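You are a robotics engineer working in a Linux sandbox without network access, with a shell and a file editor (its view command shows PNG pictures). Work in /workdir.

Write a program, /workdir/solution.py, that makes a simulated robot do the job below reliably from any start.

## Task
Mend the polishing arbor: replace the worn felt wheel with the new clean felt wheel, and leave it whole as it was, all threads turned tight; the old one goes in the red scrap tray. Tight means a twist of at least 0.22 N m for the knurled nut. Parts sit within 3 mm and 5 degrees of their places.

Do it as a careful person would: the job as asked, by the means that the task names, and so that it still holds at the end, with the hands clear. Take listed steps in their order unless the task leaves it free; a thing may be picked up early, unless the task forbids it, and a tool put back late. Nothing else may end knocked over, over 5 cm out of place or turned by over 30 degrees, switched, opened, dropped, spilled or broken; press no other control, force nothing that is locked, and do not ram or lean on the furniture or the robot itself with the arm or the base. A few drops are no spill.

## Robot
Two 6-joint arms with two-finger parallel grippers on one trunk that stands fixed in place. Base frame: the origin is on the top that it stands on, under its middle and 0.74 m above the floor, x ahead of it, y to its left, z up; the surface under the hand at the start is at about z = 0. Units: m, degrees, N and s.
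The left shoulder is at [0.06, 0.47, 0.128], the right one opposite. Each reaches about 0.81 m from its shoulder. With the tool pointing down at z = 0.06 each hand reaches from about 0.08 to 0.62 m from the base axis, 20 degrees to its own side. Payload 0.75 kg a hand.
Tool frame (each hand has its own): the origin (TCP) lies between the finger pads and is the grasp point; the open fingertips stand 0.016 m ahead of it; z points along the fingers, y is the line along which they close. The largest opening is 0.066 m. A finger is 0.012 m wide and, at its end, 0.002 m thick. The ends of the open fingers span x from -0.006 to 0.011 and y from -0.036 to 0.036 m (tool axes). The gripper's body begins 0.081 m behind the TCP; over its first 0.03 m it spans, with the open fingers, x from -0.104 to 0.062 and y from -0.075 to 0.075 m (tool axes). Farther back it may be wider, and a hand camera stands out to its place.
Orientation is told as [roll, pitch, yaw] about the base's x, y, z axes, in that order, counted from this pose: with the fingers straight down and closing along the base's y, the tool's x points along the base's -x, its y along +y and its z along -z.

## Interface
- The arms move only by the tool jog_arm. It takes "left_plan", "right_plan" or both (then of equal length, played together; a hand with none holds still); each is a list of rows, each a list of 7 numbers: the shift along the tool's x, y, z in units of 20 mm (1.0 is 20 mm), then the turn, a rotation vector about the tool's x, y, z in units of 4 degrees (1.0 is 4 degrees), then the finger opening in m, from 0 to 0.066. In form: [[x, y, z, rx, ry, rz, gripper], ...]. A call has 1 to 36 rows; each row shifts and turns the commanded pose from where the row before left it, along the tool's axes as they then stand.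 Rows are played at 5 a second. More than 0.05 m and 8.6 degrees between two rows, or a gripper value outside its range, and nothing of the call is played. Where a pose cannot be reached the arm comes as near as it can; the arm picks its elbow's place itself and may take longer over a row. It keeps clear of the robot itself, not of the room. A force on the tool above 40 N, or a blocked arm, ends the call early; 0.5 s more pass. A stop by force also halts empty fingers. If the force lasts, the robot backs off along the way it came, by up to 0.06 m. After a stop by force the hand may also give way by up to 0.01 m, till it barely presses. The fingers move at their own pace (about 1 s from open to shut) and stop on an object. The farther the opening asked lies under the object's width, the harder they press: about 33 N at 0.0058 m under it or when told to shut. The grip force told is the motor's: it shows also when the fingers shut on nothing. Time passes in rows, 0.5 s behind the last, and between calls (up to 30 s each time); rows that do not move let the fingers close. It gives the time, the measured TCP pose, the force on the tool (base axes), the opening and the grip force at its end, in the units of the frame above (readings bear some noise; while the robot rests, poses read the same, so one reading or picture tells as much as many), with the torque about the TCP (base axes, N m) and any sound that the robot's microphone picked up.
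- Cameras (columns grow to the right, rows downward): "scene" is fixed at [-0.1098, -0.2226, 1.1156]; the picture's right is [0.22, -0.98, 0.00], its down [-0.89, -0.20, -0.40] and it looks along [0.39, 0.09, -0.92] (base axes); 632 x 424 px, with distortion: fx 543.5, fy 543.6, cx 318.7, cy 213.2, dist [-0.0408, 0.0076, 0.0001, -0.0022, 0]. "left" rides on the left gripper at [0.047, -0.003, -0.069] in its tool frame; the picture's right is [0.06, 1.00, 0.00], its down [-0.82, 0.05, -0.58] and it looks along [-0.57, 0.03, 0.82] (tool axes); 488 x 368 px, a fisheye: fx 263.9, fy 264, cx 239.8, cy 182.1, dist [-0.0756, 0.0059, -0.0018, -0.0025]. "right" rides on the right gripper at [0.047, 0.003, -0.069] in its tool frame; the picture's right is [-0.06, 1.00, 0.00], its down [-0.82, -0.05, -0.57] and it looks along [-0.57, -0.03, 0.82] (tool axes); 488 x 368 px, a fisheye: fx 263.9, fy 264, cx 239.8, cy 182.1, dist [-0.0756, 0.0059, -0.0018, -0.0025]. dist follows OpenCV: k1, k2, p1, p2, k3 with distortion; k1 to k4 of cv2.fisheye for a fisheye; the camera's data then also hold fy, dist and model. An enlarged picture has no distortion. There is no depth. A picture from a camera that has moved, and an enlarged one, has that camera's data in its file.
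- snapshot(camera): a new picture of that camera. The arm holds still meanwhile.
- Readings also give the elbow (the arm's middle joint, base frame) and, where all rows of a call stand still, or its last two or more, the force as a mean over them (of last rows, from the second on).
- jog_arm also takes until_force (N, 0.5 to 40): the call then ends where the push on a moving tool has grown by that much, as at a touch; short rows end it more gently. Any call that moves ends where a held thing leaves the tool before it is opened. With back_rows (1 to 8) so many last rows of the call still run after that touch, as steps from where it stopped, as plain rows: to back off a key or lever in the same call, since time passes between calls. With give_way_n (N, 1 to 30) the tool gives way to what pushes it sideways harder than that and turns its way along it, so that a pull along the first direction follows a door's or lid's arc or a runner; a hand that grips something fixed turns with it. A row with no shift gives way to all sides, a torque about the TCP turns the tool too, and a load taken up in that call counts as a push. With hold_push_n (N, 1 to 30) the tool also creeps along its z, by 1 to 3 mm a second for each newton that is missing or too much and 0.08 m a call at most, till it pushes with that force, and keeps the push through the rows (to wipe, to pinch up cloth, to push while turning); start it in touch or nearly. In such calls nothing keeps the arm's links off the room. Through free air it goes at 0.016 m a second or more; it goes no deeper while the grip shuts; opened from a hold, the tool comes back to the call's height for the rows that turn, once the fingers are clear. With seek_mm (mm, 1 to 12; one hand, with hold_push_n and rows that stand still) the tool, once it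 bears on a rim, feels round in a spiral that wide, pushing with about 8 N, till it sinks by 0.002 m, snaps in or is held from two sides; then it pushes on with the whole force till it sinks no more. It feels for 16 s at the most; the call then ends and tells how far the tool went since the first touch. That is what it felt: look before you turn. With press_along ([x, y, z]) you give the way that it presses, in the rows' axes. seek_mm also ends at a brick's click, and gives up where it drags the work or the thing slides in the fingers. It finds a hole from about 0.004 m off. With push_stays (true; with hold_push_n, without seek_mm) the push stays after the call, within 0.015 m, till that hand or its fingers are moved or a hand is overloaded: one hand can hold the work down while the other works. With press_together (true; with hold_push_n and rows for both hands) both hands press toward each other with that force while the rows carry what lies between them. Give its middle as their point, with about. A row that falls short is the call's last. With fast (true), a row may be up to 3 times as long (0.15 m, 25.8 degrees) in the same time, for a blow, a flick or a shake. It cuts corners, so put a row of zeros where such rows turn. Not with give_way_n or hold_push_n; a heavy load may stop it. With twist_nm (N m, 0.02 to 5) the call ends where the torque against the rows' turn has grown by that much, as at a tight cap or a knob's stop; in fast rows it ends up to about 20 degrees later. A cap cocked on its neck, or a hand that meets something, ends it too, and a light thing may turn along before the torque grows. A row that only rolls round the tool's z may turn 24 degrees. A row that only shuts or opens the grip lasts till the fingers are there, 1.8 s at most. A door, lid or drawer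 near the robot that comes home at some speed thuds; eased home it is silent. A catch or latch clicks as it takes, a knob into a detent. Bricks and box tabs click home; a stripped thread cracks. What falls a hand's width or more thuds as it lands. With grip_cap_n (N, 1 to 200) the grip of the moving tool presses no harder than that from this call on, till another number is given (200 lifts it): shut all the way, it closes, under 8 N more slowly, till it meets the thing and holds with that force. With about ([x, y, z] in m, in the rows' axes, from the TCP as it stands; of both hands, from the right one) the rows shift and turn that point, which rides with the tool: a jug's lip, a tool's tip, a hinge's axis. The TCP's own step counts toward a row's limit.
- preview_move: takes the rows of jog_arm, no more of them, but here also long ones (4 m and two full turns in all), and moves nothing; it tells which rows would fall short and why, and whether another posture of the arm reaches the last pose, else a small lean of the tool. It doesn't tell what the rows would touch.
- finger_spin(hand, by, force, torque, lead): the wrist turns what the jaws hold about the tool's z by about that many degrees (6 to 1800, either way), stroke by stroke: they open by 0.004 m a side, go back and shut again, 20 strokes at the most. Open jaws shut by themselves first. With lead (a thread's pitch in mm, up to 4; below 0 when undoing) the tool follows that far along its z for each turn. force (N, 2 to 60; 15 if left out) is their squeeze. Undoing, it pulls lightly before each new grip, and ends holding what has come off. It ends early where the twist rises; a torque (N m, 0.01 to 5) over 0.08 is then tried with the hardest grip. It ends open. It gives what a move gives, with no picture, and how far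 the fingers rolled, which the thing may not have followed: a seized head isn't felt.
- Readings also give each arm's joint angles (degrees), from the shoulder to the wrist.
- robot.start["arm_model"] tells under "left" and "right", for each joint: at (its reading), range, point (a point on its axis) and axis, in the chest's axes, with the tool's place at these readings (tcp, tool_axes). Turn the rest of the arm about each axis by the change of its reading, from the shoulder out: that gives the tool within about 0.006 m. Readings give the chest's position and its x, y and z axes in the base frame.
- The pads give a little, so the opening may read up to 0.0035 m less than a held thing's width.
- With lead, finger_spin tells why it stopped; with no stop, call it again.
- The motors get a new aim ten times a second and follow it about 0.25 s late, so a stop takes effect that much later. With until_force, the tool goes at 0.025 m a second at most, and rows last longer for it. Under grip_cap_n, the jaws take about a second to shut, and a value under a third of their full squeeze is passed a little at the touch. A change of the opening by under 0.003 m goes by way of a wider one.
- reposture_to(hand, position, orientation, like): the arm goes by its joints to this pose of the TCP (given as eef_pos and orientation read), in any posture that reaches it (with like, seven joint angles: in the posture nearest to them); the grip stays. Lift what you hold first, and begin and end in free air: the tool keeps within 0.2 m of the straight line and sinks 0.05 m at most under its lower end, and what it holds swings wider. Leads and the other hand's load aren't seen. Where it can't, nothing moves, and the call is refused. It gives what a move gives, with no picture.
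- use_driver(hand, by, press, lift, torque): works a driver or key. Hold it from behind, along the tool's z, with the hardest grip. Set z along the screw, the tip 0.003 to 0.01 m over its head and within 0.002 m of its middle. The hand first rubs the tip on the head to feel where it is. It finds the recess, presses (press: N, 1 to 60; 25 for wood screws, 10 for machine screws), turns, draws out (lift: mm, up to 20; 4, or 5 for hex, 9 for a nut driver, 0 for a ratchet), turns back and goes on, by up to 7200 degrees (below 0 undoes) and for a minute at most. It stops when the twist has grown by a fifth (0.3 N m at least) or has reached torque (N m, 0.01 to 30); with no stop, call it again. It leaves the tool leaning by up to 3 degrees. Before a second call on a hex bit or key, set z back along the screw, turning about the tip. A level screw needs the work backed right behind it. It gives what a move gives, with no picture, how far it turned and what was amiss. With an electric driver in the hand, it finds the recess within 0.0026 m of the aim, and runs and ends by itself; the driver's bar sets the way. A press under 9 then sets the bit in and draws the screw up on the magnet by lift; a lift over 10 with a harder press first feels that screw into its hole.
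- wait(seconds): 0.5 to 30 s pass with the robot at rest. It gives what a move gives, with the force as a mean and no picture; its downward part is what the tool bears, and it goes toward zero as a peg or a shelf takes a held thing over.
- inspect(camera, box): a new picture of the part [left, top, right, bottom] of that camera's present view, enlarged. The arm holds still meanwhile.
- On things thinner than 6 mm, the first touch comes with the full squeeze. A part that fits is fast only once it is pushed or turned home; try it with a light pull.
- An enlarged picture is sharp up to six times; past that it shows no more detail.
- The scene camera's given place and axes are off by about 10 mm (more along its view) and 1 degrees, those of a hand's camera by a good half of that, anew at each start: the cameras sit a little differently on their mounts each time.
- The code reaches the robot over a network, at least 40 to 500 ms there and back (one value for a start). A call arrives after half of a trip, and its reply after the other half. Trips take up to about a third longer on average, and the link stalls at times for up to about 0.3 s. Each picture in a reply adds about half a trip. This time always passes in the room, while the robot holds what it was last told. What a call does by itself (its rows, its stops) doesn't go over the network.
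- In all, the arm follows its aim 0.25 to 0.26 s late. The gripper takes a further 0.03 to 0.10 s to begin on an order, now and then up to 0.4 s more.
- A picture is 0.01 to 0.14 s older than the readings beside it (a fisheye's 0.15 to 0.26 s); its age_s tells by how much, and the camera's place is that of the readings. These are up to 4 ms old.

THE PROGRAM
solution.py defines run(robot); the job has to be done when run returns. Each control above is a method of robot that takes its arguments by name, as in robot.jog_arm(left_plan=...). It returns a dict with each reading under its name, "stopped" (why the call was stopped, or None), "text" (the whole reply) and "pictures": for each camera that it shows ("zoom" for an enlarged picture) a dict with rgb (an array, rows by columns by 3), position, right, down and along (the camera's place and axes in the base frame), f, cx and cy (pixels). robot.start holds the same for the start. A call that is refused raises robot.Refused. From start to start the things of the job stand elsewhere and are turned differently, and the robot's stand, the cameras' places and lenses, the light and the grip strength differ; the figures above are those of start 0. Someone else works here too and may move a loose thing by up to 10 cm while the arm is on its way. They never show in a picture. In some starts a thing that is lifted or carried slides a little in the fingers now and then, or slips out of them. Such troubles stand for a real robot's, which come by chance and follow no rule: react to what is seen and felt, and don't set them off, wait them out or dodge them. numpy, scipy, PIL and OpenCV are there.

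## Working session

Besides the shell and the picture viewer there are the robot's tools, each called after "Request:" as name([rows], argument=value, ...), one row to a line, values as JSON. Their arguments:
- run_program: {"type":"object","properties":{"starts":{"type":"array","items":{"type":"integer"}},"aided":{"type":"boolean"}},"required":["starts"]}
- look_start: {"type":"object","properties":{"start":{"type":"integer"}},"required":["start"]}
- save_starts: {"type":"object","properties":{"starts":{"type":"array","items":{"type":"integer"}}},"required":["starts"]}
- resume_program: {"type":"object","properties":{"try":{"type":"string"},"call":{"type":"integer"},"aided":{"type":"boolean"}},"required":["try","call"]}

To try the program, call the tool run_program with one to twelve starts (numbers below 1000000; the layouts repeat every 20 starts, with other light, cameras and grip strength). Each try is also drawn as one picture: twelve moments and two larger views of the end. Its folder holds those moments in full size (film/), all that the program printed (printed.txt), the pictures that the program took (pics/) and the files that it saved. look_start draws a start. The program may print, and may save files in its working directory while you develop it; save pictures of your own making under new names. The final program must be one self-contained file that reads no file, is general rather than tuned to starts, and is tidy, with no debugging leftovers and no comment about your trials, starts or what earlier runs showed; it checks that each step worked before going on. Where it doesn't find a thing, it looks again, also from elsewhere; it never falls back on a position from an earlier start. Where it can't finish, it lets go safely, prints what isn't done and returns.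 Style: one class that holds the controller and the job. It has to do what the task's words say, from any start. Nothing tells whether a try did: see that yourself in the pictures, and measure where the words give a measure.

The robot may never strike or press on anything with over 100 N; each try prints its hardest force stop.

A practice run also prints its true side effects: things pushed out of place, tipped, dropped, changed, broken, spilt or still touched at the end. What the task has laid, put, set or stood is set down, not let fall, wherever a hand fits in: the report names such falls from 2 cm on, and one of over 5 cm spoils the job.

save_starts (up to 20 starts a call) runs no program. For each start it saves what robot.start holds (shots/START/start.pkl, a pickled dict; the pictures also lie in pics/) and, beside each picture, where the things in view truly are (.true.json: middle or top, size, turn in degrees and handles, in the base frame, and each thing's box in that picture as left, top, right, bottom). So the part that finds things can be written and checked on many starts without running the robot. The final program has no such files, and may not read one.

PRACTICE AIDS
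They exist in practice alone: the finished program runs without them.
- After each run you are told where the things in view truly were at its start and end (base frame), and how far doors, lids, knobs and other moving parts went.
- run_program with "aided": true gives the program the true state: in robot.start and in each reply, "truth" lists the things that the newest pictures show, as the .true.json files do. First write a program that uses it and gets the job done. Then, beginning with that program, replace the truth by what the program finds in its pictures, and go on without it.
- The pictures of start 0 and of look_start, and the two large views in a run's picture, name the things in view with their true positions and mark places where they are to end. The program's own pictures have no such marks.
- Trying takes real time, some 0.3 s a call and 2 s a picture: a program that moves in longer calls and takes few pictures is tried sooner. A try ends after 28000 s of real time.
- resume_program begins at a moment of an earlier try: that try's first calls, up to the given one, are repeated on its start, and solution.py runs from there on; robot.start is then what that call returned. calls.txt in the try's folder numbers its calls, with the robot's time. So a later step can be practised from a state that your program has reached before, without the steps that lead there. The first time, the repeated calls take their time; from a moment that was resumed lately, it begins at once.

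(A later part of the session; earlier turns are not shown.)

View /workdir/pics/v.png

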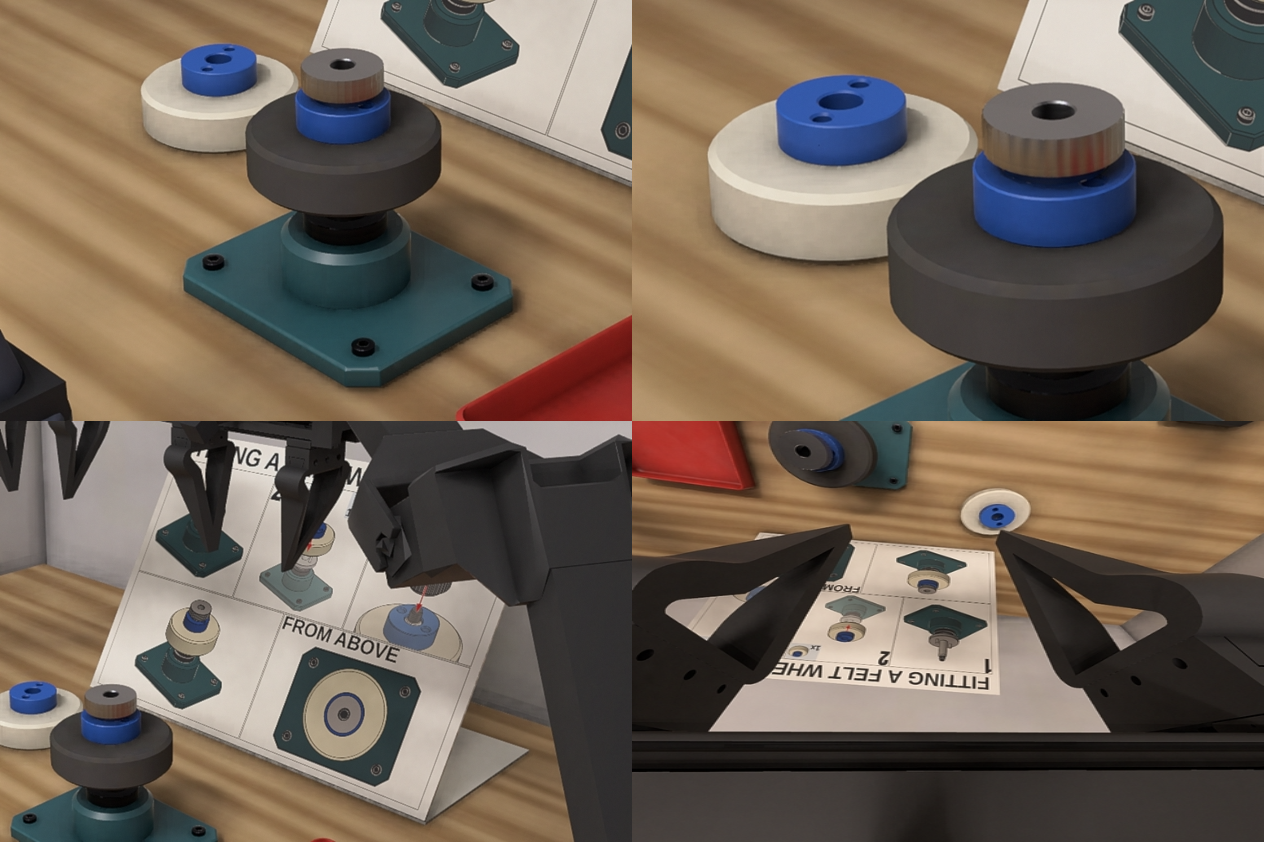

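```bash
cd /workdir; cat > solution.py <<'E'
import numpy as np, cv2
def run(robot):
    def z(cam,box,n):
        r=robot.inspect(camera=cam,box=box)
        p=r['pictures']['zoom']
        cv2.imwrite(n+'.png',p['rgb'][...,::-1])
    z('scene',[175,5,265,70],'a')
    z('scene',[245,0,345,65],'b')
    z('scene',[320,0,420,65],'c')
    z('scene',[195,70,295,135],'d')
E
```

```text
(no output)
```

Request:
run_program(starts=[16], aided=true)

```text
start 16: the program ran to its end; ended at 2 s after 4 calls; force stops 0; side effects: none; picture: runs/004_start16/film.png
truly, at the start (base frame, m): clean felt wheel middle [0.396, 0.079, 0.022], turned 167.0 degrees; knurled nut middle [0.305, -0.03, 0.126], turned -90.0 degrees; worn felt wheel middle [0.305, -0.03, 0.095], turned -90.0 degrees; felt scrap top [0.31, -0.26, 0.004], turned -93.0 degrees; red scrap tray middle [0.31, -0.26, 0.015], turned -93.0 degrees; leaflet middle [0.595, -0.131, 0.133], turned -93.0 degrees
truly, at the end (base frame, m): clean felt wheel middle [0.396, 0.079, 0.022], turned 167.0 degrees; knurled nut middle [0.305, -0.03, 0.126], turned -90.0 degrees; worn felt wheel middle [0.305, -0.03, 0.095], turned -90.0 degrees; felt scrap top [0.31, -0.26, 0.004], turned -93.0 degrees; red scrap tray middle [0.31, -0.26, 0.015], turned -93.0 degrees; leaflet middle [0.595, -0.131, 0.133], turned -93.0 degrees
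```

```bash
cd /workdir; cat > mos.py <<'E'
import sys,cv2,numpy as np
def mosaic(files,cols=2,out='/workdir/pics/v.png',w=None):
    ims=[cv2.imread(f) if isinstance(f,str) else f for f in files]
    if w: ims=[cv2.resize(i,(w,int(i.shape[0]*w/i.shape[1])),interpolation=cv2.INTER_AREA if w<i.shape[1] else cv2.INTER_CUBIC) for i in ims]
    H=max(i.shape[0] for i in ims);W=max(i.shape[1] for i in ims)
    rows=(len(ims)+cols-1)//cols
    o=np.zeros((rows*H,cols*W,3),np.uint8)
    for k,i in enumerate(ims):
        y,x=k//cols*H,k%cols*W
        o[y:y+i.shape[0],x:x+i.shape[1]]=i
        if isinstance(files[k],str): cv2.putText(o,'/'.join(files[k].split('/')[-3:])[-40:].replace('/pics','').replace('.png',''),(x+3,y+12),0,0.4,(0,255,0),1)
    cv2.imwrite(out,o)
if __name__=='__main__':
    a=sys.argv[1:]
    cols=int(a[0]); w=None
    if a[1].isdigit(): w=int(a[1]); a=a[1:]
    mosaic(a[1:],cols,w=w)
E
python3 mos.py 2 runs/004*/[abcd].png
```

```text
(no output)
```

View /workdir/pics/v.png

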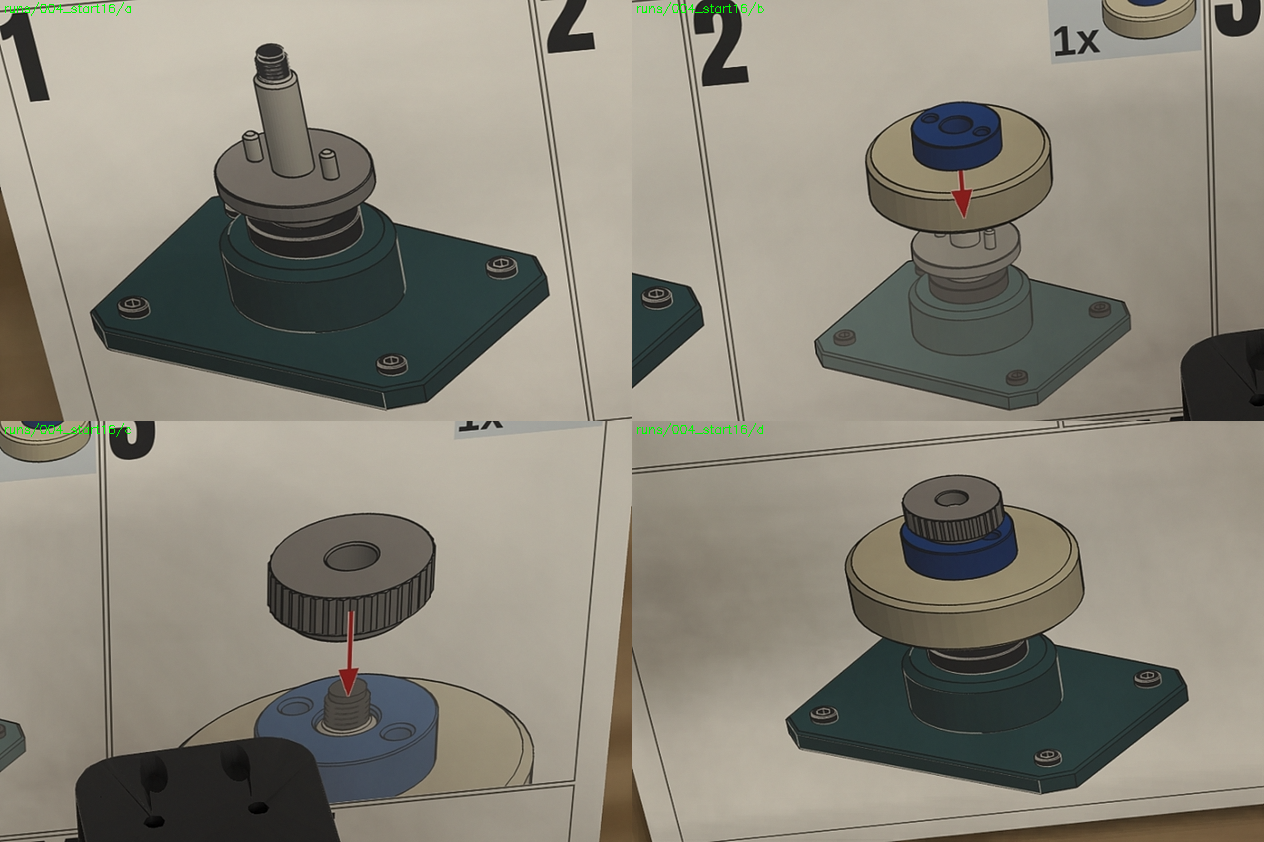

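```bash
mkdir -p /workdir/dev; cd /workdir; cat > dev/lib0.py <<'E'
import numpy as np, cv2, pickle
from scipy.spatial.transform import Rotation as Rot
np.set_printoptions(precision=4,suppress=True,linewidth=160)
DOWN=np.diag([-1.,1.,-1.])
def pose(p,R):
    T=np.eye(4);T[:3,:3]=R;T[:3,3]=p;return T
def rv(v): return Rot.from_rotvec(v).as_matrix()
def lg(R): return Rot.from_matrix(R).as_rotvec()
def ori(yaw,lean=0): return rv([0,0,np.radians(yaw)])@rv([0,-np.radians(lean),0])@DOWN
class X:
    def __init__(s,robot):
        s.r=robot;s.last=robot.start;s.cmd={h:s.T(h) for h in('left','right')};s.gap={h:s.last[h+'_finger_gap'] for h in s.cmd};s.log=[]
    def T(s,h):
        return pose(s.last[h+'_eef_pos'],Rot.from_euler('xyz',s.last[h+'_orientation'],degrees=True).as_matrix()@DOWN)
    def rows(s,A,B,gap,step=0.02,turn=6,n=None):
        d=B[:3,3]-A[:3,3];w=lg(A[:3,:3].T@B[:3,:3])
        n=n or int(max(1,np.ceil(np.linalg.norm(d)/step),np.ceil(np.degrees(np.linalg.norm(w))/turn)))
        return [list(map(float,[*((A[:3,:3]@rv(w*k/n)).T@d/n/0.02),*(np.degrees(w)/n/4),gap])) for k in range(n)]
    def jog(s,h,B,gap=None,step=0.02,turn=6,n=None,still=0,**k):
        if gap is not None: s.gap[h]=gap
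        rows=s.rows(s.cmd[h],B,s.gap[h],step,turn,n)+[[0,0,0,0,0,0,s.gap[h]]]*still
        for i in range(0,len(rows),36):
            s.last=s.r.jog_arm(**{h+'_plan':rows[i:i+36]},**k)
        s.cmd[h]=B.copy()
        return s.last
    def show(s,h,tag=''):
        T=s.T(h);C=s.cmd[h]
        print(tag,'t',s.last['time'],'p',T[:3,3],'err mm',((T-C)[:3,3]*1e3).round(1),'deg',np.degrees(lg(T[:3,:3]@C[:3,:3].T)).round(1),'F',s.last[h+'_contact_force'],'M',s.last[h+'_wrist_torque'],'gap',s.last[h+'_finger_gap'],s.last[h+'_grip_force'],s.last['stopped'],'q',s.last[h+'_joint angles'])
    def snap(s,cam,tag,box=None):
        r=s.r.snapshot(camera=cam) if box is None else s.r.inspect(camera=cam,box=box)
        p=r['pictures'][cam if box is None else 'zoom']
        s.log.append(dict(tag=tag,cam=cam,pic=p,last={k:v for k,v in s.last.items() if k!='pictures'}))
        cv2.imwrite(tag+'.png',p['rgb'][...,::-1])
        pickle.dump(s.log,open('log.pkl','wb'))
        return p
E
cat > dev/e1.py <<'E'
def run(robot):
    x=X(robot)
    h='left'
    x.show(h,'start')
    r=x.jog(h,x.cmd[h]); print(r['text']); print(list(r), list(r['pictures']))
    x.show(h,'zero')
    x.jog(h,x.cmd[h]);x.show(h,'zero')
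    x.jog('right',pose([0.25,-0.25,0.28],ori(0)));x.show('right')
    B=pose([0.255,0.07,0.20],ori(-60))
    x.jog(h,B);x.show(h,'above')
    x.jog(h,B);x.show(h,'zero')
    x.last=robot.wait(seconds=2);x.show(h,'wait')
    for ax in range(3):
        for d in [1]*6+[-1]*8+[1]*2:
            B=B.copy();B[ax,3]+=d*0.001
            x.jog(h,B);x.show(h,f'ax{ax} {d:+d}')
    x.snap(h,'a0');x.snap(h,'a0z',[120,0,360,200]);x.snap('scene','s0',[200,130,400,330])
E
cat dev/lib0.py dev/e1.py > solution.py
```

```text
(no output)
```

Request:
run_program(starts=[1], aided=true)

```text
start 1: the program ran to its end; ended at 64 s after 57 calls; force stops 0; side effects: none; picture: runs/005_start1/film.png
truly, at the start (base frame, m): clean felt wheel middle [0.343, 0.282, 0.022], turned 26.0 degrees; knurled nut middle [0.255, 0.07, 0.126], turned -90.0 degrees; worn felt wheel middle [0.255, 0.07, 0.095], turned -90.0 degrees; felt scrap top [0.26, -0.16, 0.004], turned -93.0 degrees; red scrap tray middle [0.26, -0.16, 0.015], turned -93.0 degrees; leaflet middle [0.549, 0.107, 0.133], turned -89.0 degrees
truly, at the end (base frame, m): clean felt wheel middle [0.343, 0.282, 0.022], turned 26.0 degrees; knurled nut middle [0.255, 0.07, 0.126], turned -90.0 degrees; worn felt wheel middle [0.255, 0.07, 0.095], turned -90.0 degrees; felt scrap top [0.26, -0.16, 0.004], turned -93.0 degrees; red scrap tray middle [0.26, -0.16, 0.015], turned -93.0 degrees; leaflet middle [0.549, 0.107, 0.133], turned -89.0 degrees
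 0.02] gap 0.066 0.0 None q [64.1, 17.3, 0.0, 72.1, -0.1, 91.0, 4.0]
ax2 +1 t 49.3 p [0.2545 0.0706 0.2011] err mm [-0.5  0.6 -2.9] deg [ 0.4  0.  -0. ] F [-2.8, 6.1, -3.8] M [-0.24, -0.11, -0.04] gap 0.066 0.1 None q [64.1, 17.3, 0.0, 72.0, -0.1, 91.2, 4.0]
ax2 +1 t 50.4 p [0.2548 0.0703 0.2027] err mm [-0.2  0.3 -2.3] deg [ 0.4 -0.  -0. ] F [-3.1, 5.7, -4.1] M [-0.25, -0.18, -0.01] gap 0.066 0.1 None q [64.1, 17.3, 0.0, 71.7, -0.1, 91.4, 4.0]
ax2 +1 t 51.4 p [0.2546 0.0706 0.2033] err mm [-0.4  0.6 -2.7] deg [ 0.4  0.  -0. ] F [-3.0, 5.7, -5.2] M [-0.24, -0.1, -0.01] gap 0.066 0.0 None q [64.1, 17.3, 0.0, 71.5, -0.1, 91.7, 4.0]
ax2 -1 t 52.4 p [0.2547 0.0704 0.2037] err mm [-0.3  0.4 -1.3] deg [ 0.4  0.  -0. ] F [-3.5, 6.9, -4.7] M [-0.15, -0.1, 0.05] gap 0.066 0.0 None q [64.1, 17.3, 0.0, 71.4, -0.1, 91.7, 4.0]
ax2 -1 t 53.5 p [0.2547 0.0703 0.2038] err mm [-0.3  0.3 -0.2] deg [ 0.4  0.  -0. ] F [0.0, -1.5, 2.2] M [0.2, 0.09, -0.01] gap 0.066 0.1 None q [64.1, 17.3, 0.0, 71.4, -0.1, 91.7, 4.0]
ax2 -1 t 54.5 p [0.2551 0.07   0.2031] err mm [0.1 0.  0.1] deg [ 0.3 -0.1 -0. ] F [2.5, -4.0, 2.7] M [0.23, 0.1, 0.01] gap 0.066 0.0 None q [64.1, 17.3, 0.0, 71.5, -0.1, 91.5, 4.0]
ax2 -1 t 55.6 p [0.2551 0.0698 0.2029] err mm [ 0.1 -0.2  0.9] deg [ 0.3 -0.1 -0. ] F [1.8, -3.3, 2.8] M [0.25, 0.11, 0.02] gap 0.066 0.0 None q [64.1, 17.3, 0.0, 71.6, -0.1, 91.4, 4.0]
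ax2 -1 t 56.6 p [0.2553 0.0694 0.2024] err mm [ 0.3 -0.6  1.4] deg [ 0.1 -0.  -0. ] F [1.7, -4.3, 2.7] M [0.25, 0.09, 0.03] gap 0.066 0.0 None q [64.1, 17.3, 0.0, 71.7, -0.1, 91.2, 4.0]
ax2 -1 t 57.7 p [0.2554 0.0692 0.2022] err mm [ 0.4 -0.8  2.2] deg [ 0.1 -0.1 -0. ] F [0.8, -3.8, 3.4] M [0.25, 0.14, 0.01] gap 0.066 0.1 None q [64.1, 17.3, 0.0, 71.7, -0.1, 91.1, 4.0]
ax2 -1 t 58.7 p [0.2556 0.069  0.2014] err mm [ 0.6 -1.   2.4] deg [ 0.1 -0.1 -0. ] F [1.6, -1.8, 3.9] M [0.24, 0.08, 0.04] gap 0.066 0.1 None q [64.1, 17.3, 0.0, 71.8, -0.1, 90.9, 4.0]
ax2 -1 t 59.8 p [0.2553 0.0695 0.1997] err mm [ 0.3 -0.5  1.7] deg [ 0.1 -0.  -0. ] F [2.5, -3.5, 2.6] M [0.25, 0.09, -0.01] gap 0.066 0.0 None q [64.1, 17.3, 0.0, 72.2, -0.1, 90.6, 4.0]
ax2 +1 t 60.8 p [0.2553 0.0695 0.1996] err mm [ 0.3 -0.5  0.6] deg [ 0.1 -0.  -0. ] F [0.0, 0.2, 1.1] M [0.11, 0.07, -0.02] gap 0.066 0.1 None q [64.1, 17.3, 0.0, 72.2, -0.1, 90.6, 4.0]
ax2 +1 t 61.8 p [0.2553 0.0695 0.1995] err mm [ 0.3 -0.5 -0.5] deg [ 0.1 -0.  -0. ] F [-0.9, 1.9, -1.0] M [-0.11, -0.07, 0.02] gap 0.066 0.0 None q [64.1, 17.3, 0.0, 72.2, -0.1, 90.6, 4.0]
```

```bash
cd /workdir; head -62 runs/005_start1/printed.txt | sed 's/gap 0.066.*None//' | cut -c1-200; python3 mos.py 3 runs/005*/{a0,a0z,s0}.png
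```

```text
start t 0.0 p [0.2964 0.1936 0.2842] err mm [0. 0. 0.] deg [0. 0. 0.] F [-0.5, 0.7, 0.4] M [-0.07, -0.04, 0.01]  q [49.5, 2.4, 0.0, 76.3, -0.1, 102.0, 49.3]
time: 0.9
left_eef_pos: [0.2964, 0.1937, 0.2842]
left_orientation: [0.6, 0.4, -0.1]
left_contact_force: [-1.3, 1.0, -1.3]
left_mean force: [-1.32, 1.34, -2.17]
left_wrist_torque: [-0.12, 0.0, -0.05]
left_finger_gap: 0.066
left_grip_force: 0.2
left_joint angles: [49.5, 2.4, 0.0, 76.3, -0.1, 102.1, 49.3]
left_elbow: [0.1055, 0.4127, 0.4231]
right_eef_pos: [0.2844, -0.052, 0.2826]
right_orientation: [-0.9, 0.5, 0.3]
right_contact_force: [-3.3, -4.0, -4.4]
right_mean force: [-2.89, -5.17, -4.49]
right_wrist_torque: [0.13, -0.21, -0.03]
right_finger_gap: 0.0659
right_grip_force: 0.0
right_joint angles: [61.8, 31.4, 0.0, 33.0, 0.1, 116.5, 61.5]
right_elbow: [0.1577, -0.2872, 0.3537]
left joints allow a turn about the tool's z of: [220.0, -120.0]
chest position: [0.0001, 0.0, 0.128]
chest axes: [[1.0, 0.0, 0.0], [0.0, 1.0, 0.0], [0.0, 0.0, 1.0]]
['stopped', 'text', 'time', 'left_eef_pos', 'left_orientation', 'left_contact_force', 'left_mean force', 'left_wrist_torque', 'left_finger_gap', 'left_grip_force', 'left_joint angles', 'left_elbow', '
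zero t 0.9 p [0.2964 0.1937 0.2842] err mm [0.  0.1 0. ] deg [0. 0. 0.] F [-1.3, 1.0, -1.3] M [-0.12, 0.0, -0.05]  q [49.5, 2.4, 0.0, 76.3, -0.1, 102.1, 49.3]
zero t 2.0 p [0.2964 0.1937 0.2843] err mm [0.  0.1 0.1] deg [0. 0. 0.] F [-0.6, 2.6, -1.6] M [-0.1, -0.03, -0.04]  q [49.5, 2.4, 0.0, 76.3, -0.1, 102.1, 49.3]
 t 5.0 p [ 0.2495 -0.2494  0.2794] err mm [-0.5  0.6 -0.6] deg [ 0.1  0.1 -0.2] F [3.6, 5.7, 4.3] M [-0.18, 0.04, -0.04] gap 0.0659 0.2 None q [49.2, -12.3, 0.0, 93.6, 0.2, 98.7, 49.4]
above t 7.9 p [0.2555 0.0723 0.2001] err mm [0.5 2.3 0.1] deg [ 0.5 -0.1  0.2] F [-4.0, 8.4, -3.0] M [0.31, 0.03, 0.05]  q [63.9, 17.0, 0.0, 72.5, -0.2, 90.9, 4.1]
zero t 8.9 p [0.2557 0.072  0.2002] err mm [0.7 2.  0.2] deg [0.4 0.  0.2] F [-3.9, 8.1, -2.2] M [0.26, 0.07, -0.03]  q [63.9, 17.1, 0.0, 72.5, -0.2, 90.9, 4.1]
wait t 11.8 p [0.2559 0.0715 0.2002] err mm [0.9 1.5 0.2] deg [ 0.4 -0.   0.2] F [-3.0, 6.5, -2.5] M [0.21, 0.06, 0.03]  q [63.9, 17.1, 0.0, 72.4, -0.2, 90.9, 4.1]
ax0 +1 t 12.8 p [0.2559 0.0713 0.2002] err mm [-0.1  1.3  0.2] deg [ 0.4 -0.   0.1] F [-0.7, 2.8, -0.6] M [0.26, 0.02, 0.01]  q [63.9, 17.1, 0.0, 72.4, -0.2, 90.8, 4.0]
ax0 +1 t 13.8 p [0.256  0.0712 0.2001] err mm [-1.   1.2  0.1] deg [ 0.3 -0.1  0.1] F [-4.0, 8.1, -0.9] M [0.15, 0.02, 0.03]  q [63.9, 17.1, 0.0, 72.3, -0.2, 90.8, 4.0]
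ax0 +1 t 14.9 p [0.2568 0.0701 0.2006] err mm [-1.2  0.1  0.6] deg [ 0.2 -0.1 -0.1] F [-4.9, 8.0, -3.2] M [-0.12, -0.13, 0.02]  q [63.9, 17.3, 0.0, 72.0, -0.2, 90.8, 3.8]
ax0 +1 t 15.9 p [0.2575 0.0702 0.2008] err mm [-1.5  0.2  0.8] deg [ 0.1 -0.2 -0. ] F [-1.2, 3.4, -0.3] M [0.0, -0.06, 0.0]  q [63.8, 17.3, 0.0, 71.9, -0.2, 90.8, 3.7]
ax0 +1 t 17.0 p [0.2585 0.0706 0.2005] err mm [-1.5  0.6  0.5] deg [ 0.2 -0.1 -0. ] F [-5.0, 8.6, -2.0] M [-0.07, -0.13, 0.01]  q [63.7, 17.4, 0.0, 71.9, -0.2, 90.8, 3.6]
ax0 +1 t 18.0 p [0.2598 0.0706 0.2009] err mm [-1.2  0.6  0.9] deg [ 0.1 -0.2 -0. ] F [-5.1, 9.5, -3.5] M [-0.2, -0.18, 0.0]  q [63.5, 17.5, 0.0, 71.7, -0.2, 90.9, 3.4]
ax0 -1 t 19.1 p [0.2598 0.0705 0.2009] err mm [-0.2  0.5  0.9] deg [ 0.1 -0.2 -0. ] F [-3.9, 7.0, -2.7] M [-0.11, -0.08, -0.01]  q [63.5, 17.5, 0.0, 71.7, -0.2, 90.9, 3.4]
ax0 -1 t 20.1 p [0.2599 0.0705 0.2008] err mm [0.9 0.5 0.8] deg [ 0.1 -0.2 -0. ] F [-1.1, 3.6, -0.9] M [-0.05, -0.08, -0.02]  q [63.5, 17.5, 0.0, 71.7, -0.2, 90.9, 3.4]
ax0 -1 t 21.1 p [0.2599 0.0705 0.2008] err mm [1.9 0.5 0.8] deg [ 0.1 -0.2 -0. ] F [0.5, 1.0, 1.4] M [0.03, -0.03, 0.0]  q [63.5, 17.5, 0.0, 71.7, -0.2, 90.9, 3.4]
ax0 -1 t 22.2 p [0.2598 0.0705 0.2007] err mm [2.8 0.5 0.7] deg [ 0.1 -0.2 -0. ] F [-0.3, 1.1, 0.9] M [0.05, -0.01, -0.01]  q [63.5, 17.5, 0.0, 71.7, -0.2, 90.9, 3.4]
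ax0 -1 t 23.2 p [0.2582 0.0698 0.2006] err mm [ 2.2 -0.2  0.6] deg [ 0.2 -0.1 -0. ] F [2.7, -2.8, 2.6] M [0.18, 0.07, -0.01]  q [63.7, 17.5, 0.0, 71.7, -0.2, 90.9, 3.7]
ax0 -1 t 24.3 p [0.2575 0.0694 0.2003] err mm [ 2.5 -0.6  0.3] deg [ 0.2 -0.1 -0. ] F [2.1, -2.7, 2.0] M [0.03, -0.01, -0.02]  q [63.8, 17.5, 0.0, 71.8, -0.2, 90.9, 3.8]
ax0 -1 t 25.3 p [0.2559 0.0698 0.1987] err mm [ 1.9 -0.2 -1.3] deg [ 0.4  0.  -0. ] F [3.2, -5.9, 2.5] M [0.15, 0.0, -0.01]  q [64.0, 17.5, 0.0, 72.1, -0.2, 90.9, 3.9]
ax0 -1 t 26.3 p [0.2553 0.07   0.1982] err mm [ 2.3  0.  -1.8] deg [ 0.4  0.  -0. ] F [3.1, -5.5, 3.2] M [0.24, 0.09, -0.04]  q [64.1, 17.5, 0.0, 72.2, -0.2, 90.8, 4.0]
ax0 +1 t 27.4 p [0.2552 0.07   0.1982] err mm [ 1.2  0.  -1.8] deg [ 0.4  0.  -0. ] F [2.0, -2.7, 1.3] M [0.1, 0.01, 0.0]  q [64.1, 17.5, 0.0, 72.2, -0.2, 90.8, 4.0]
ax0 +1 t 28.4 p [0.2552 0.07   0.1982] err mm [ 0.2  0.  -1.8] deg [ 0.4  0.  -0. ] F [0.4, 0.0, -0.9] M [0.06, -0.03, -0.01]  q [64.1, 17.5, 0.0, 72.2, -0.2, 90.8, 4.0]
ax1 +1 t 29.5 p [0.2552 0.07   0.1982] err mm [ 0.2 -1.  -1.8] deg [ 0.4  0.  -0. ] F [2.3, -4.8, 0.7] M [0.14, 0.05, -0.01]  q [64.1, 17.5, 0.0, 72.2, -0.2, 90.8, 4.0]
ax1 +1 t 30.5 p [0.2552 0.0701 0.1981] err mm [ 0.2 -1.9 -1.9] deg [ 0.4  0.  -0. ] F [2.5, -7.3, 3.0] M [0.16, 0.07, 0.02]  q [64.1, 17.5, 0.0, 72.2, -0.2, 90.8, 4.0]
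ax1 +1 t 31.6 p [0.2549 0.0708 0.1968] err mm [-0.1 -2.2 -3.2] deg [ 0.7  0.2 -0. ] F [4.4, -7.9, 3.5] M [0.24, 0.11, 0.02]  q [64.1, 17.4, 0.0, 72.5, -0.2, 90.8, 4.0]
ax1 +1 t 32.6 p [0.2546 0.0719 0.1954] err mm [-0.4 -2.1 -4.6] deg [ 0.9  0.3 -0. ] F [4.8, -10.3, 2.6] M [0.29, 0.07, -0.02]  q [64.0, 17.4, 0.0, 72.9, -0.2, 90.7, 3.9]
ax1 +1 t 33.6 p [0.2554 0.0724 0.1948] err mm [ 0.4 -2.6 -5.2] deg [ 1.   0.3 -0. ] F [5.2, -10.5, 2.9] M [0.22, 0.1, 0.02]  q [63.9, 17.4, 0.0, 73.0, -0.2, 90.6, 3.8]
ax1 +1 t 34.7 p [0.2553 0.0736 0.1936] err mm [ 0.3 -2.4 -6.4] deg [ 1.1  0.4 -0. ] F [5.3, -11.3, 3.0] M [0.26, 0.12, -0.02]  q [63.8, 17.3, 0.0, 73.3, -0.2, 90.6, 3.8]
ax1 -1 t 35.8 p [0.2553 0.0737 0.1936] err mm [ 0.3 -1.3 -6.4] deg [ 1.1  0.4 -0. ] F [6.0, -10.7, 2.1] M [0.25, 0.09, 0.05]  q [63.8, 17.3, 0.0, 73.4, -0.2, 90.6, 3.7]
ax1 -1 t 36.8 p [0.2554 0.0735 0.1937] err mm [ 0.4 -0.5 -6.3] deg [ 1.   0.3 -0. ] F [4.7, -10.8, 3.1] M [0.29, 0.09, -0.01]  q [63.8, 17.2, 0.0, 73.4, -0.2, 90.4, 3.7]
ax1 -1 t 37.8 p [0.2554 0.0736 0.1938] err mm [ 0.4  0.6 -6.2] deg [ 1.   0.3 -0. ] F [3.7, -7.0, 0.3] M [0.16, 0.02, 0.01]  q [63.8, 17.2, 0.0, 73.4, -0.2, 90.4, 3.7]
ax1 -1 t 38.9 p [0.2554 0.0735 0.194 ] err mm [ 0.4  1.5 -6. ] deg [ 1.   0.3 -0. ] F [0.2, -0.2, -3.8] M [0.01, -0.04, -0.03]  q [63.8, 17.2, 0.0, 73.4, -0.2, 90.4, 3.8]
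ax1 -1 t 39.9 p [0.2559 0.0729 0.1954] err mm [ 0.9  1.9 -4.6] deg [ 0.8  0.2 -0. ] F [-1.1, 3.3, -2.8] M [-0.15, -0.13, -0.02]  q [63.8, 17.2, 0.0, 73.2, -0.2, 90.4, 3.8]
ax1 -1 t 40.9 p [0.2556 0.0714 0.1981] err mm [ 0.6  1.4 -1.9] deg [ 0.4  0.  -0. ] F [-2.7, 5.9, -4.3] M [-0.23, -0.11, 0.0]  q [63.9, 17.2, 0.0, 72.7, -0.1, 90.6, 3.9]
ax1 -1 t 42.0 p [0.255  0.0707 0.1986] err mm [ 0.   1.7 -1.4] deg [ 0.4 -0.  -0. ] F [-3.5, 6.9, -3.6] M [-0.19, -0.1, 0.01]  q [64.1, 17.2, 0.0, 72.6, -0.1, 90.6, 4.0]
ax1 -1 t 43.0 p [0.2553 0.0696 0.2   ] err mm [0.3 1.6 0. ] deg [ 0.2 -0.1 -0. ] F [-3.9, 8.2, -4.6] M [-0.15, -0.1, -0.04]  q [64.1, 17.2, 0.0, 72.3, -0.1, 90.6, 4.0]
ax1 +1 t 44.1 p [0.2553 0.0695 0.2001] err mm [0.3 0.5 0.1] deg [ 0.1 -0.2 -0. ] F [-4.0, 8.2, -3.4] M [-0.13, -0.07, 0.02]  q [64.1, 17.2, 0.0, 72.2, -0.1, 90.7, 4.0]
ax1 +1 t 45.1 p [0.2553 0.0694 0.2001] err mm [ 0.3 -0.6  0.1] deg [ 0.1 -0.2 -0. ] F [-0.9, 2.6, -0.2] M [0.02, -0.02, 0.03]  q [64.1, 17.2, 0.0, 72.2, -0.1, 90.7, 4.0]
```

View /workdir/pics/v.png

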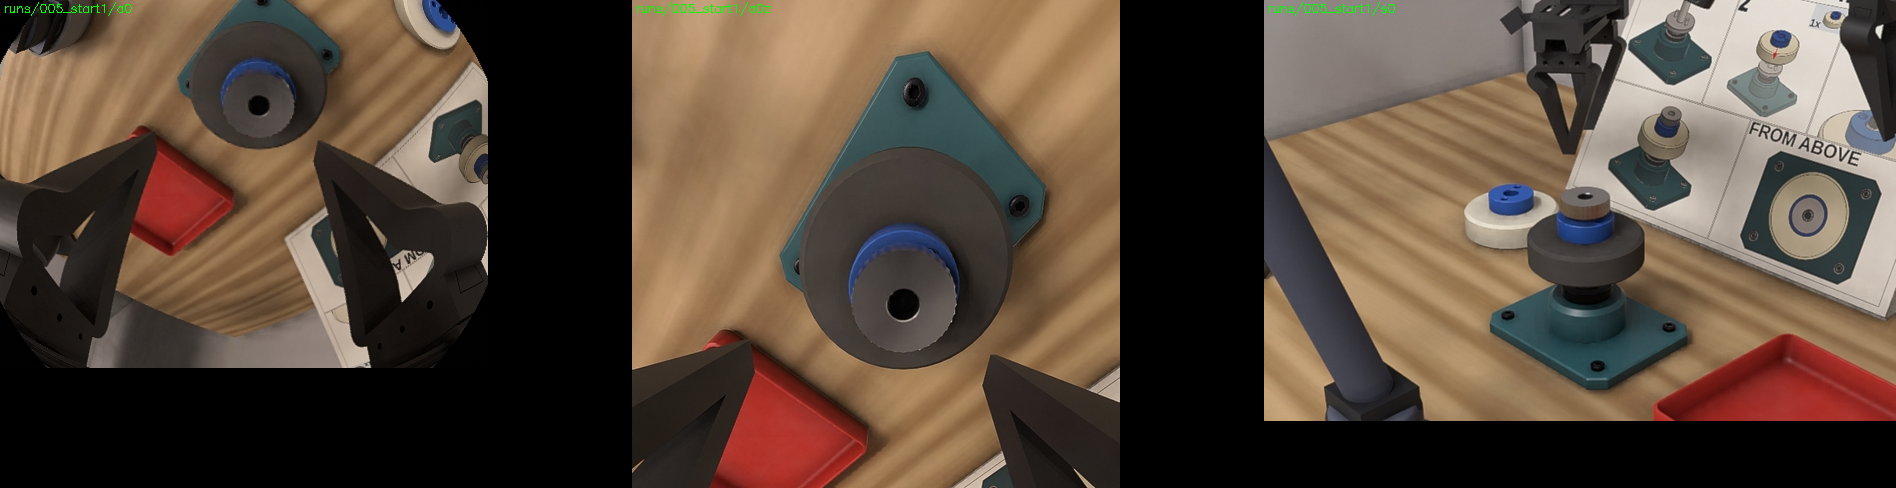

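```bash
cd /workdir; sed -n 25p runs/005_start1/printed.txt; ls runs/005_start1/pics | wc -l; ls runs/005_start1/pics | tail -8; cat runs/005_start1/pics/*zoom.json
cat > dev/e2.py <<'E'
def run(robot):
    x=X(robot)
    h='left'
    x.jog('right',pose([0.25,-0.3,0.28],ori(0)));x.show('right')
    r=robot.preview_move(left_plan=[[1,0,0,0,0,0,0.066]]);print(r['text'])
    k=0
    for z,yaw,lean in [(0.2,-60,0),(0.2,-15,0),(0.2,30,0),(0.2,-105,0),(0.2,-150,0),(0.165,-60,0),(0.165,-60,30),(0.165,-100,45),(0.2,-60,0)]:
        x.jog(h,pose([0.255,0.07,z],ori(yaw,lean)),still=2);x.show(h,f'v{k}')
        x.snap(h,f'v{k}',[120,10,360,230]);x.snap(h,f'r{k}');k+=1
    for g in (0.048,0.03,0.01,0.0):
        x.jog(h,x.cmd[h],gap=g,still=3);x.show(h,'g');x.snap(h,f'g{int(g*1000):02d}',[120,60,360,260])
    x.jog(h,pose([0.343,0.282,0.2],ori(-30)),gap=0.066)
    k=0
    for z,yaw,lean in [(0.12,-30,0),(0.12,30,0),(0.12,-90,0),(0.075,-30,0),(0.075,-30,30)]:
        x.jog(h,pose([0.343,0.282,z],ori(yaw,lean)),still=2);x.show(h,f'w{k}')
        x.snap(h,f'w{k}',[120,10,360,230]);k+=1
E
cat dev/lib0.py dev/e2.py > solution.py
```

```text
zero t 0.9 p [0.2964 0.1937 0.2842] err mm [0.  0.1 0. ] deg [0. 0. 0.] F [-1.3, 1.0, -1.3] M [-0.12, 0.0, -0.05] gap 0.066 0.2 None q [49.5, 2.4, 0.0, 76.3, -0.1, 102.1, 49.3]
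12
000_scene.json
000_scene.png
066_left.json
066_left.png
067_zoom.json
067_zoom.png
068_zoom.json
068_zoom.png
{"position": [0.2294, 0.1087, 0.267], "right": [0.8342, 0.5514, 0.0016], "down": [0.4511, -0.6841, 0.5731], "along": [0.3172, -0.4774, -0.8195], "f": 369.9, "cx": 243.3, "cy": 415.3, "age_s": 0.215}{"position": [-0.2888, -0.5198, 0.4896], "right": [0.7127, -0.7015, 0.0], "down": [-0.2645, -0.2687, -0.9262], "along": [0.6497, 0.66, -0.3771], "f": 1052.3, "cx": 355.0, "cy": 175.1, "age_s": 0.115}
```

Request:
run_program(starts=[1], aided=true)

```text
start 1: the program ran to its end; ended at 76 s after 48 calls; force stops 0; side effects: none; picture: runs/006_start1/film.png
truly, at the start (base frame, m): clean felt wheel middle [0.343, 0.282, 0.022], turned 26.0 degrees; knurled nut middle [0.255, 0.07, 0.126], turned -90.0 degrees; worn felt wheel middle [0.255, 0.07, 0.095], turned -90.0 degrees; felt scrap top [0.26, -0.16, 0.004], turned -93.0 degrees; red scrap tray middle [0.26, -0.16, 0.015], turned -93.0 degrees; leaflet middle [0.549, 0.107, 0.133], turned -89.0 degrees
truly, at the end (base frame, m): clean felt wheel middle [0.343, 0.282, 0.022], turned 26.0 degrees; knurled nut middle [0.255, 0.07, 0.126], turned -90.0 degrees; worn felt wheel middle [0.255, 0.07, 0.095], turned -90.0 degrees; felt scrap top [0.26, -0.16, 0.004], turned -93.0 degrees; leaflet middle [0.549, 0.107, 0.133], turned -89.0 degrees; red scrap tray middle [0.26, -0.16, 0.015], turned -93.0 degrees
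[ 0.3 -0.3  0.1] F [-0.8, 0.0, 0.9] M [0.17, -0.01, 0.02] gap 0.066 0.1 None q [64.2, 17.2, 0.0, 72.4, -0.4, 90.5, -85.8]
v5 t 31.1 p [0.2552 0.0696 0.1691] err mm [ 0.2 -0.4  4.1] deg [-0.  -0.4 -0.1] F [-0.3, -0.2, 3.1] M [0.22, 0.2, -0.03] gap 0.066 0.0 None q [64.1, 17.4, 0.0, 78.0, -0.3, 84.6, 4.0]
v6 t 34.4 p [0.2558 0.0695 0.1592] err mm [ 0.8 -0.5 -5.8] deg [0.7 0.3 0.1] F [5.2, -8.2, 0.7] M [0.17, 0.12, 0.05] gap 0.066 0.1 None q [65.1, 0.8, 0.0, 107.3, -3.9, 42.9, 7.3]
v7 t 38.3 p [0.2534 0.0708 0.1658] err mm [-1.6  0.8  0.8] deg [ 0.  -0.3 -0.2] F [-2.4, 2.2, 0.2] M [0.01, -0.13, 0.05] gap 0.066 0.1 None q [50.1, 0.9, 0.0, 112.6, 48.9, 45.6, -79.2]
v8 t 42.7 p [0.2552 0.0719 0.2004] err mm [0.2 1.9 0.4] deg [-0.1 -0.3  0.1] F [-3.2, 8.3, -3.7] M [-0.3, -0.05, -0.03] gap 0.066 0.0 None q [64.0, 16.6, 0.0, 73.1, -0.2, 90.1, 4.0]
g t 45.7 p [0.2557 0.0718 0.2005] err mm [0.7 1.8 0.5] deg [-0.1 -0.5  0.1] F [-3.7, 7.2, -2.4] M [-0.15, -0.01, -0.05] gap 0.048 0.0 None q [64.0, 16.6, 0.0, 73.0, -0.5, 90.2, 4.1]
g t 48.1 p [0.2552 0.072  0.2003] err mm [0.2 2.  0.3] deg [ 0.2 -0.3  0.1] F [-3.9, 7.4, -4.3] M [-0.17, -0.18, -0.02] gap 0.0299 0.1 None q [64.0, 16.7, 0.0, 72.9, -0.3, 90.4, 4.1]
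g t 50.5 p [0.2552 0.0718 0.2003] err mm [0.2 1.8 0.3] deg [ 0.1 -0.3  0.1] F [-1.7, 3.4, -1.1] M [0.18, 0.01, -0.05] gap 0.0101 0.1 None q [64.0, 16.8, 0.0, 72.8, -0.3, 90.4, 4.1]
g t 52.9 p [0.2553 0.0716 0.2003] err mm [0.3 1.6 0.3] deg [ 0.1 -0.3  0.1] F [-1.2, 3.9, 0.0] M [0.18, 0.03, 0.03] gap 0.0001 26.0 None q [64.0, 16.8, 0.0, 72.8, -0.3, 90.4, 4.1]
w0 t 59.0 p [0.3431 0.2808 0.1228] err mm [ 0.1 -1.2  2.8] deg [-0.4 -0.3 -0.2] F [0.1, -0.6, 3.8] M [0.15, 0.18, -0.01] gap 0.0655 0.0 None q [33.6, -0.3, 0.0, 110.9, 0.2, 68.8, 3.3]
w1 t 63.0 p [0.3432 0.2809 0.1219] err mm [ 0.2 -1.1  1.9] deg [-0.3 -0.3 -0.5] F [0.1, -0.2, 1.9] M [0.03, 0.01, 0.01] gap 0.0655 0.1 None q [33.6, -0.2, 0.0, 111.0, 0.2, 68.8, 63.0]
w2 t 68.8 p [0.3432 0.2813 0.1207] err mm [ 0.2 -0.7  0.7] deg [-0.2 -0.1  0.1] F [-3.4, 1.0, -0.9] M [-0.07, -0.28, -0.04] gap 0.0655 0.0 None q [33.6, 0.0, 0.0, 111.0, 0.1, 68.8, -56.3]
w3 t 72.8 p [0.3445 0.2804 0.0776] err mm [ 1.5 -1.6  2.6] deg [-0.5 -0.4 -0.3] F [1.4, 0.1, 3.6] M [0.06, 0.24, 0.03] gap 0.0655 0.0 None q [33.6, 3.6, 0.0, 115.7, 0.2, 60.2, 3.1]
w4 t 75.6 p [0.3438 0.281  0.0736] err mm [ 0.8 -1.  -1.4] deg [-0.1  0.3  0.1] F [6.2, -2.6, -0.1] M [0.14, 0.22, 0.05] gap 0.0655 0.1 None q [35.0, -9.9, 0.0, 138.4, -6.2, 21.9, 10.2]
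```

```bash
cd /workdir; python3 mos.py 4 runs/006*/{v[0-7],g00,g30,w0,w4}.png
```

```text
(no output)
```

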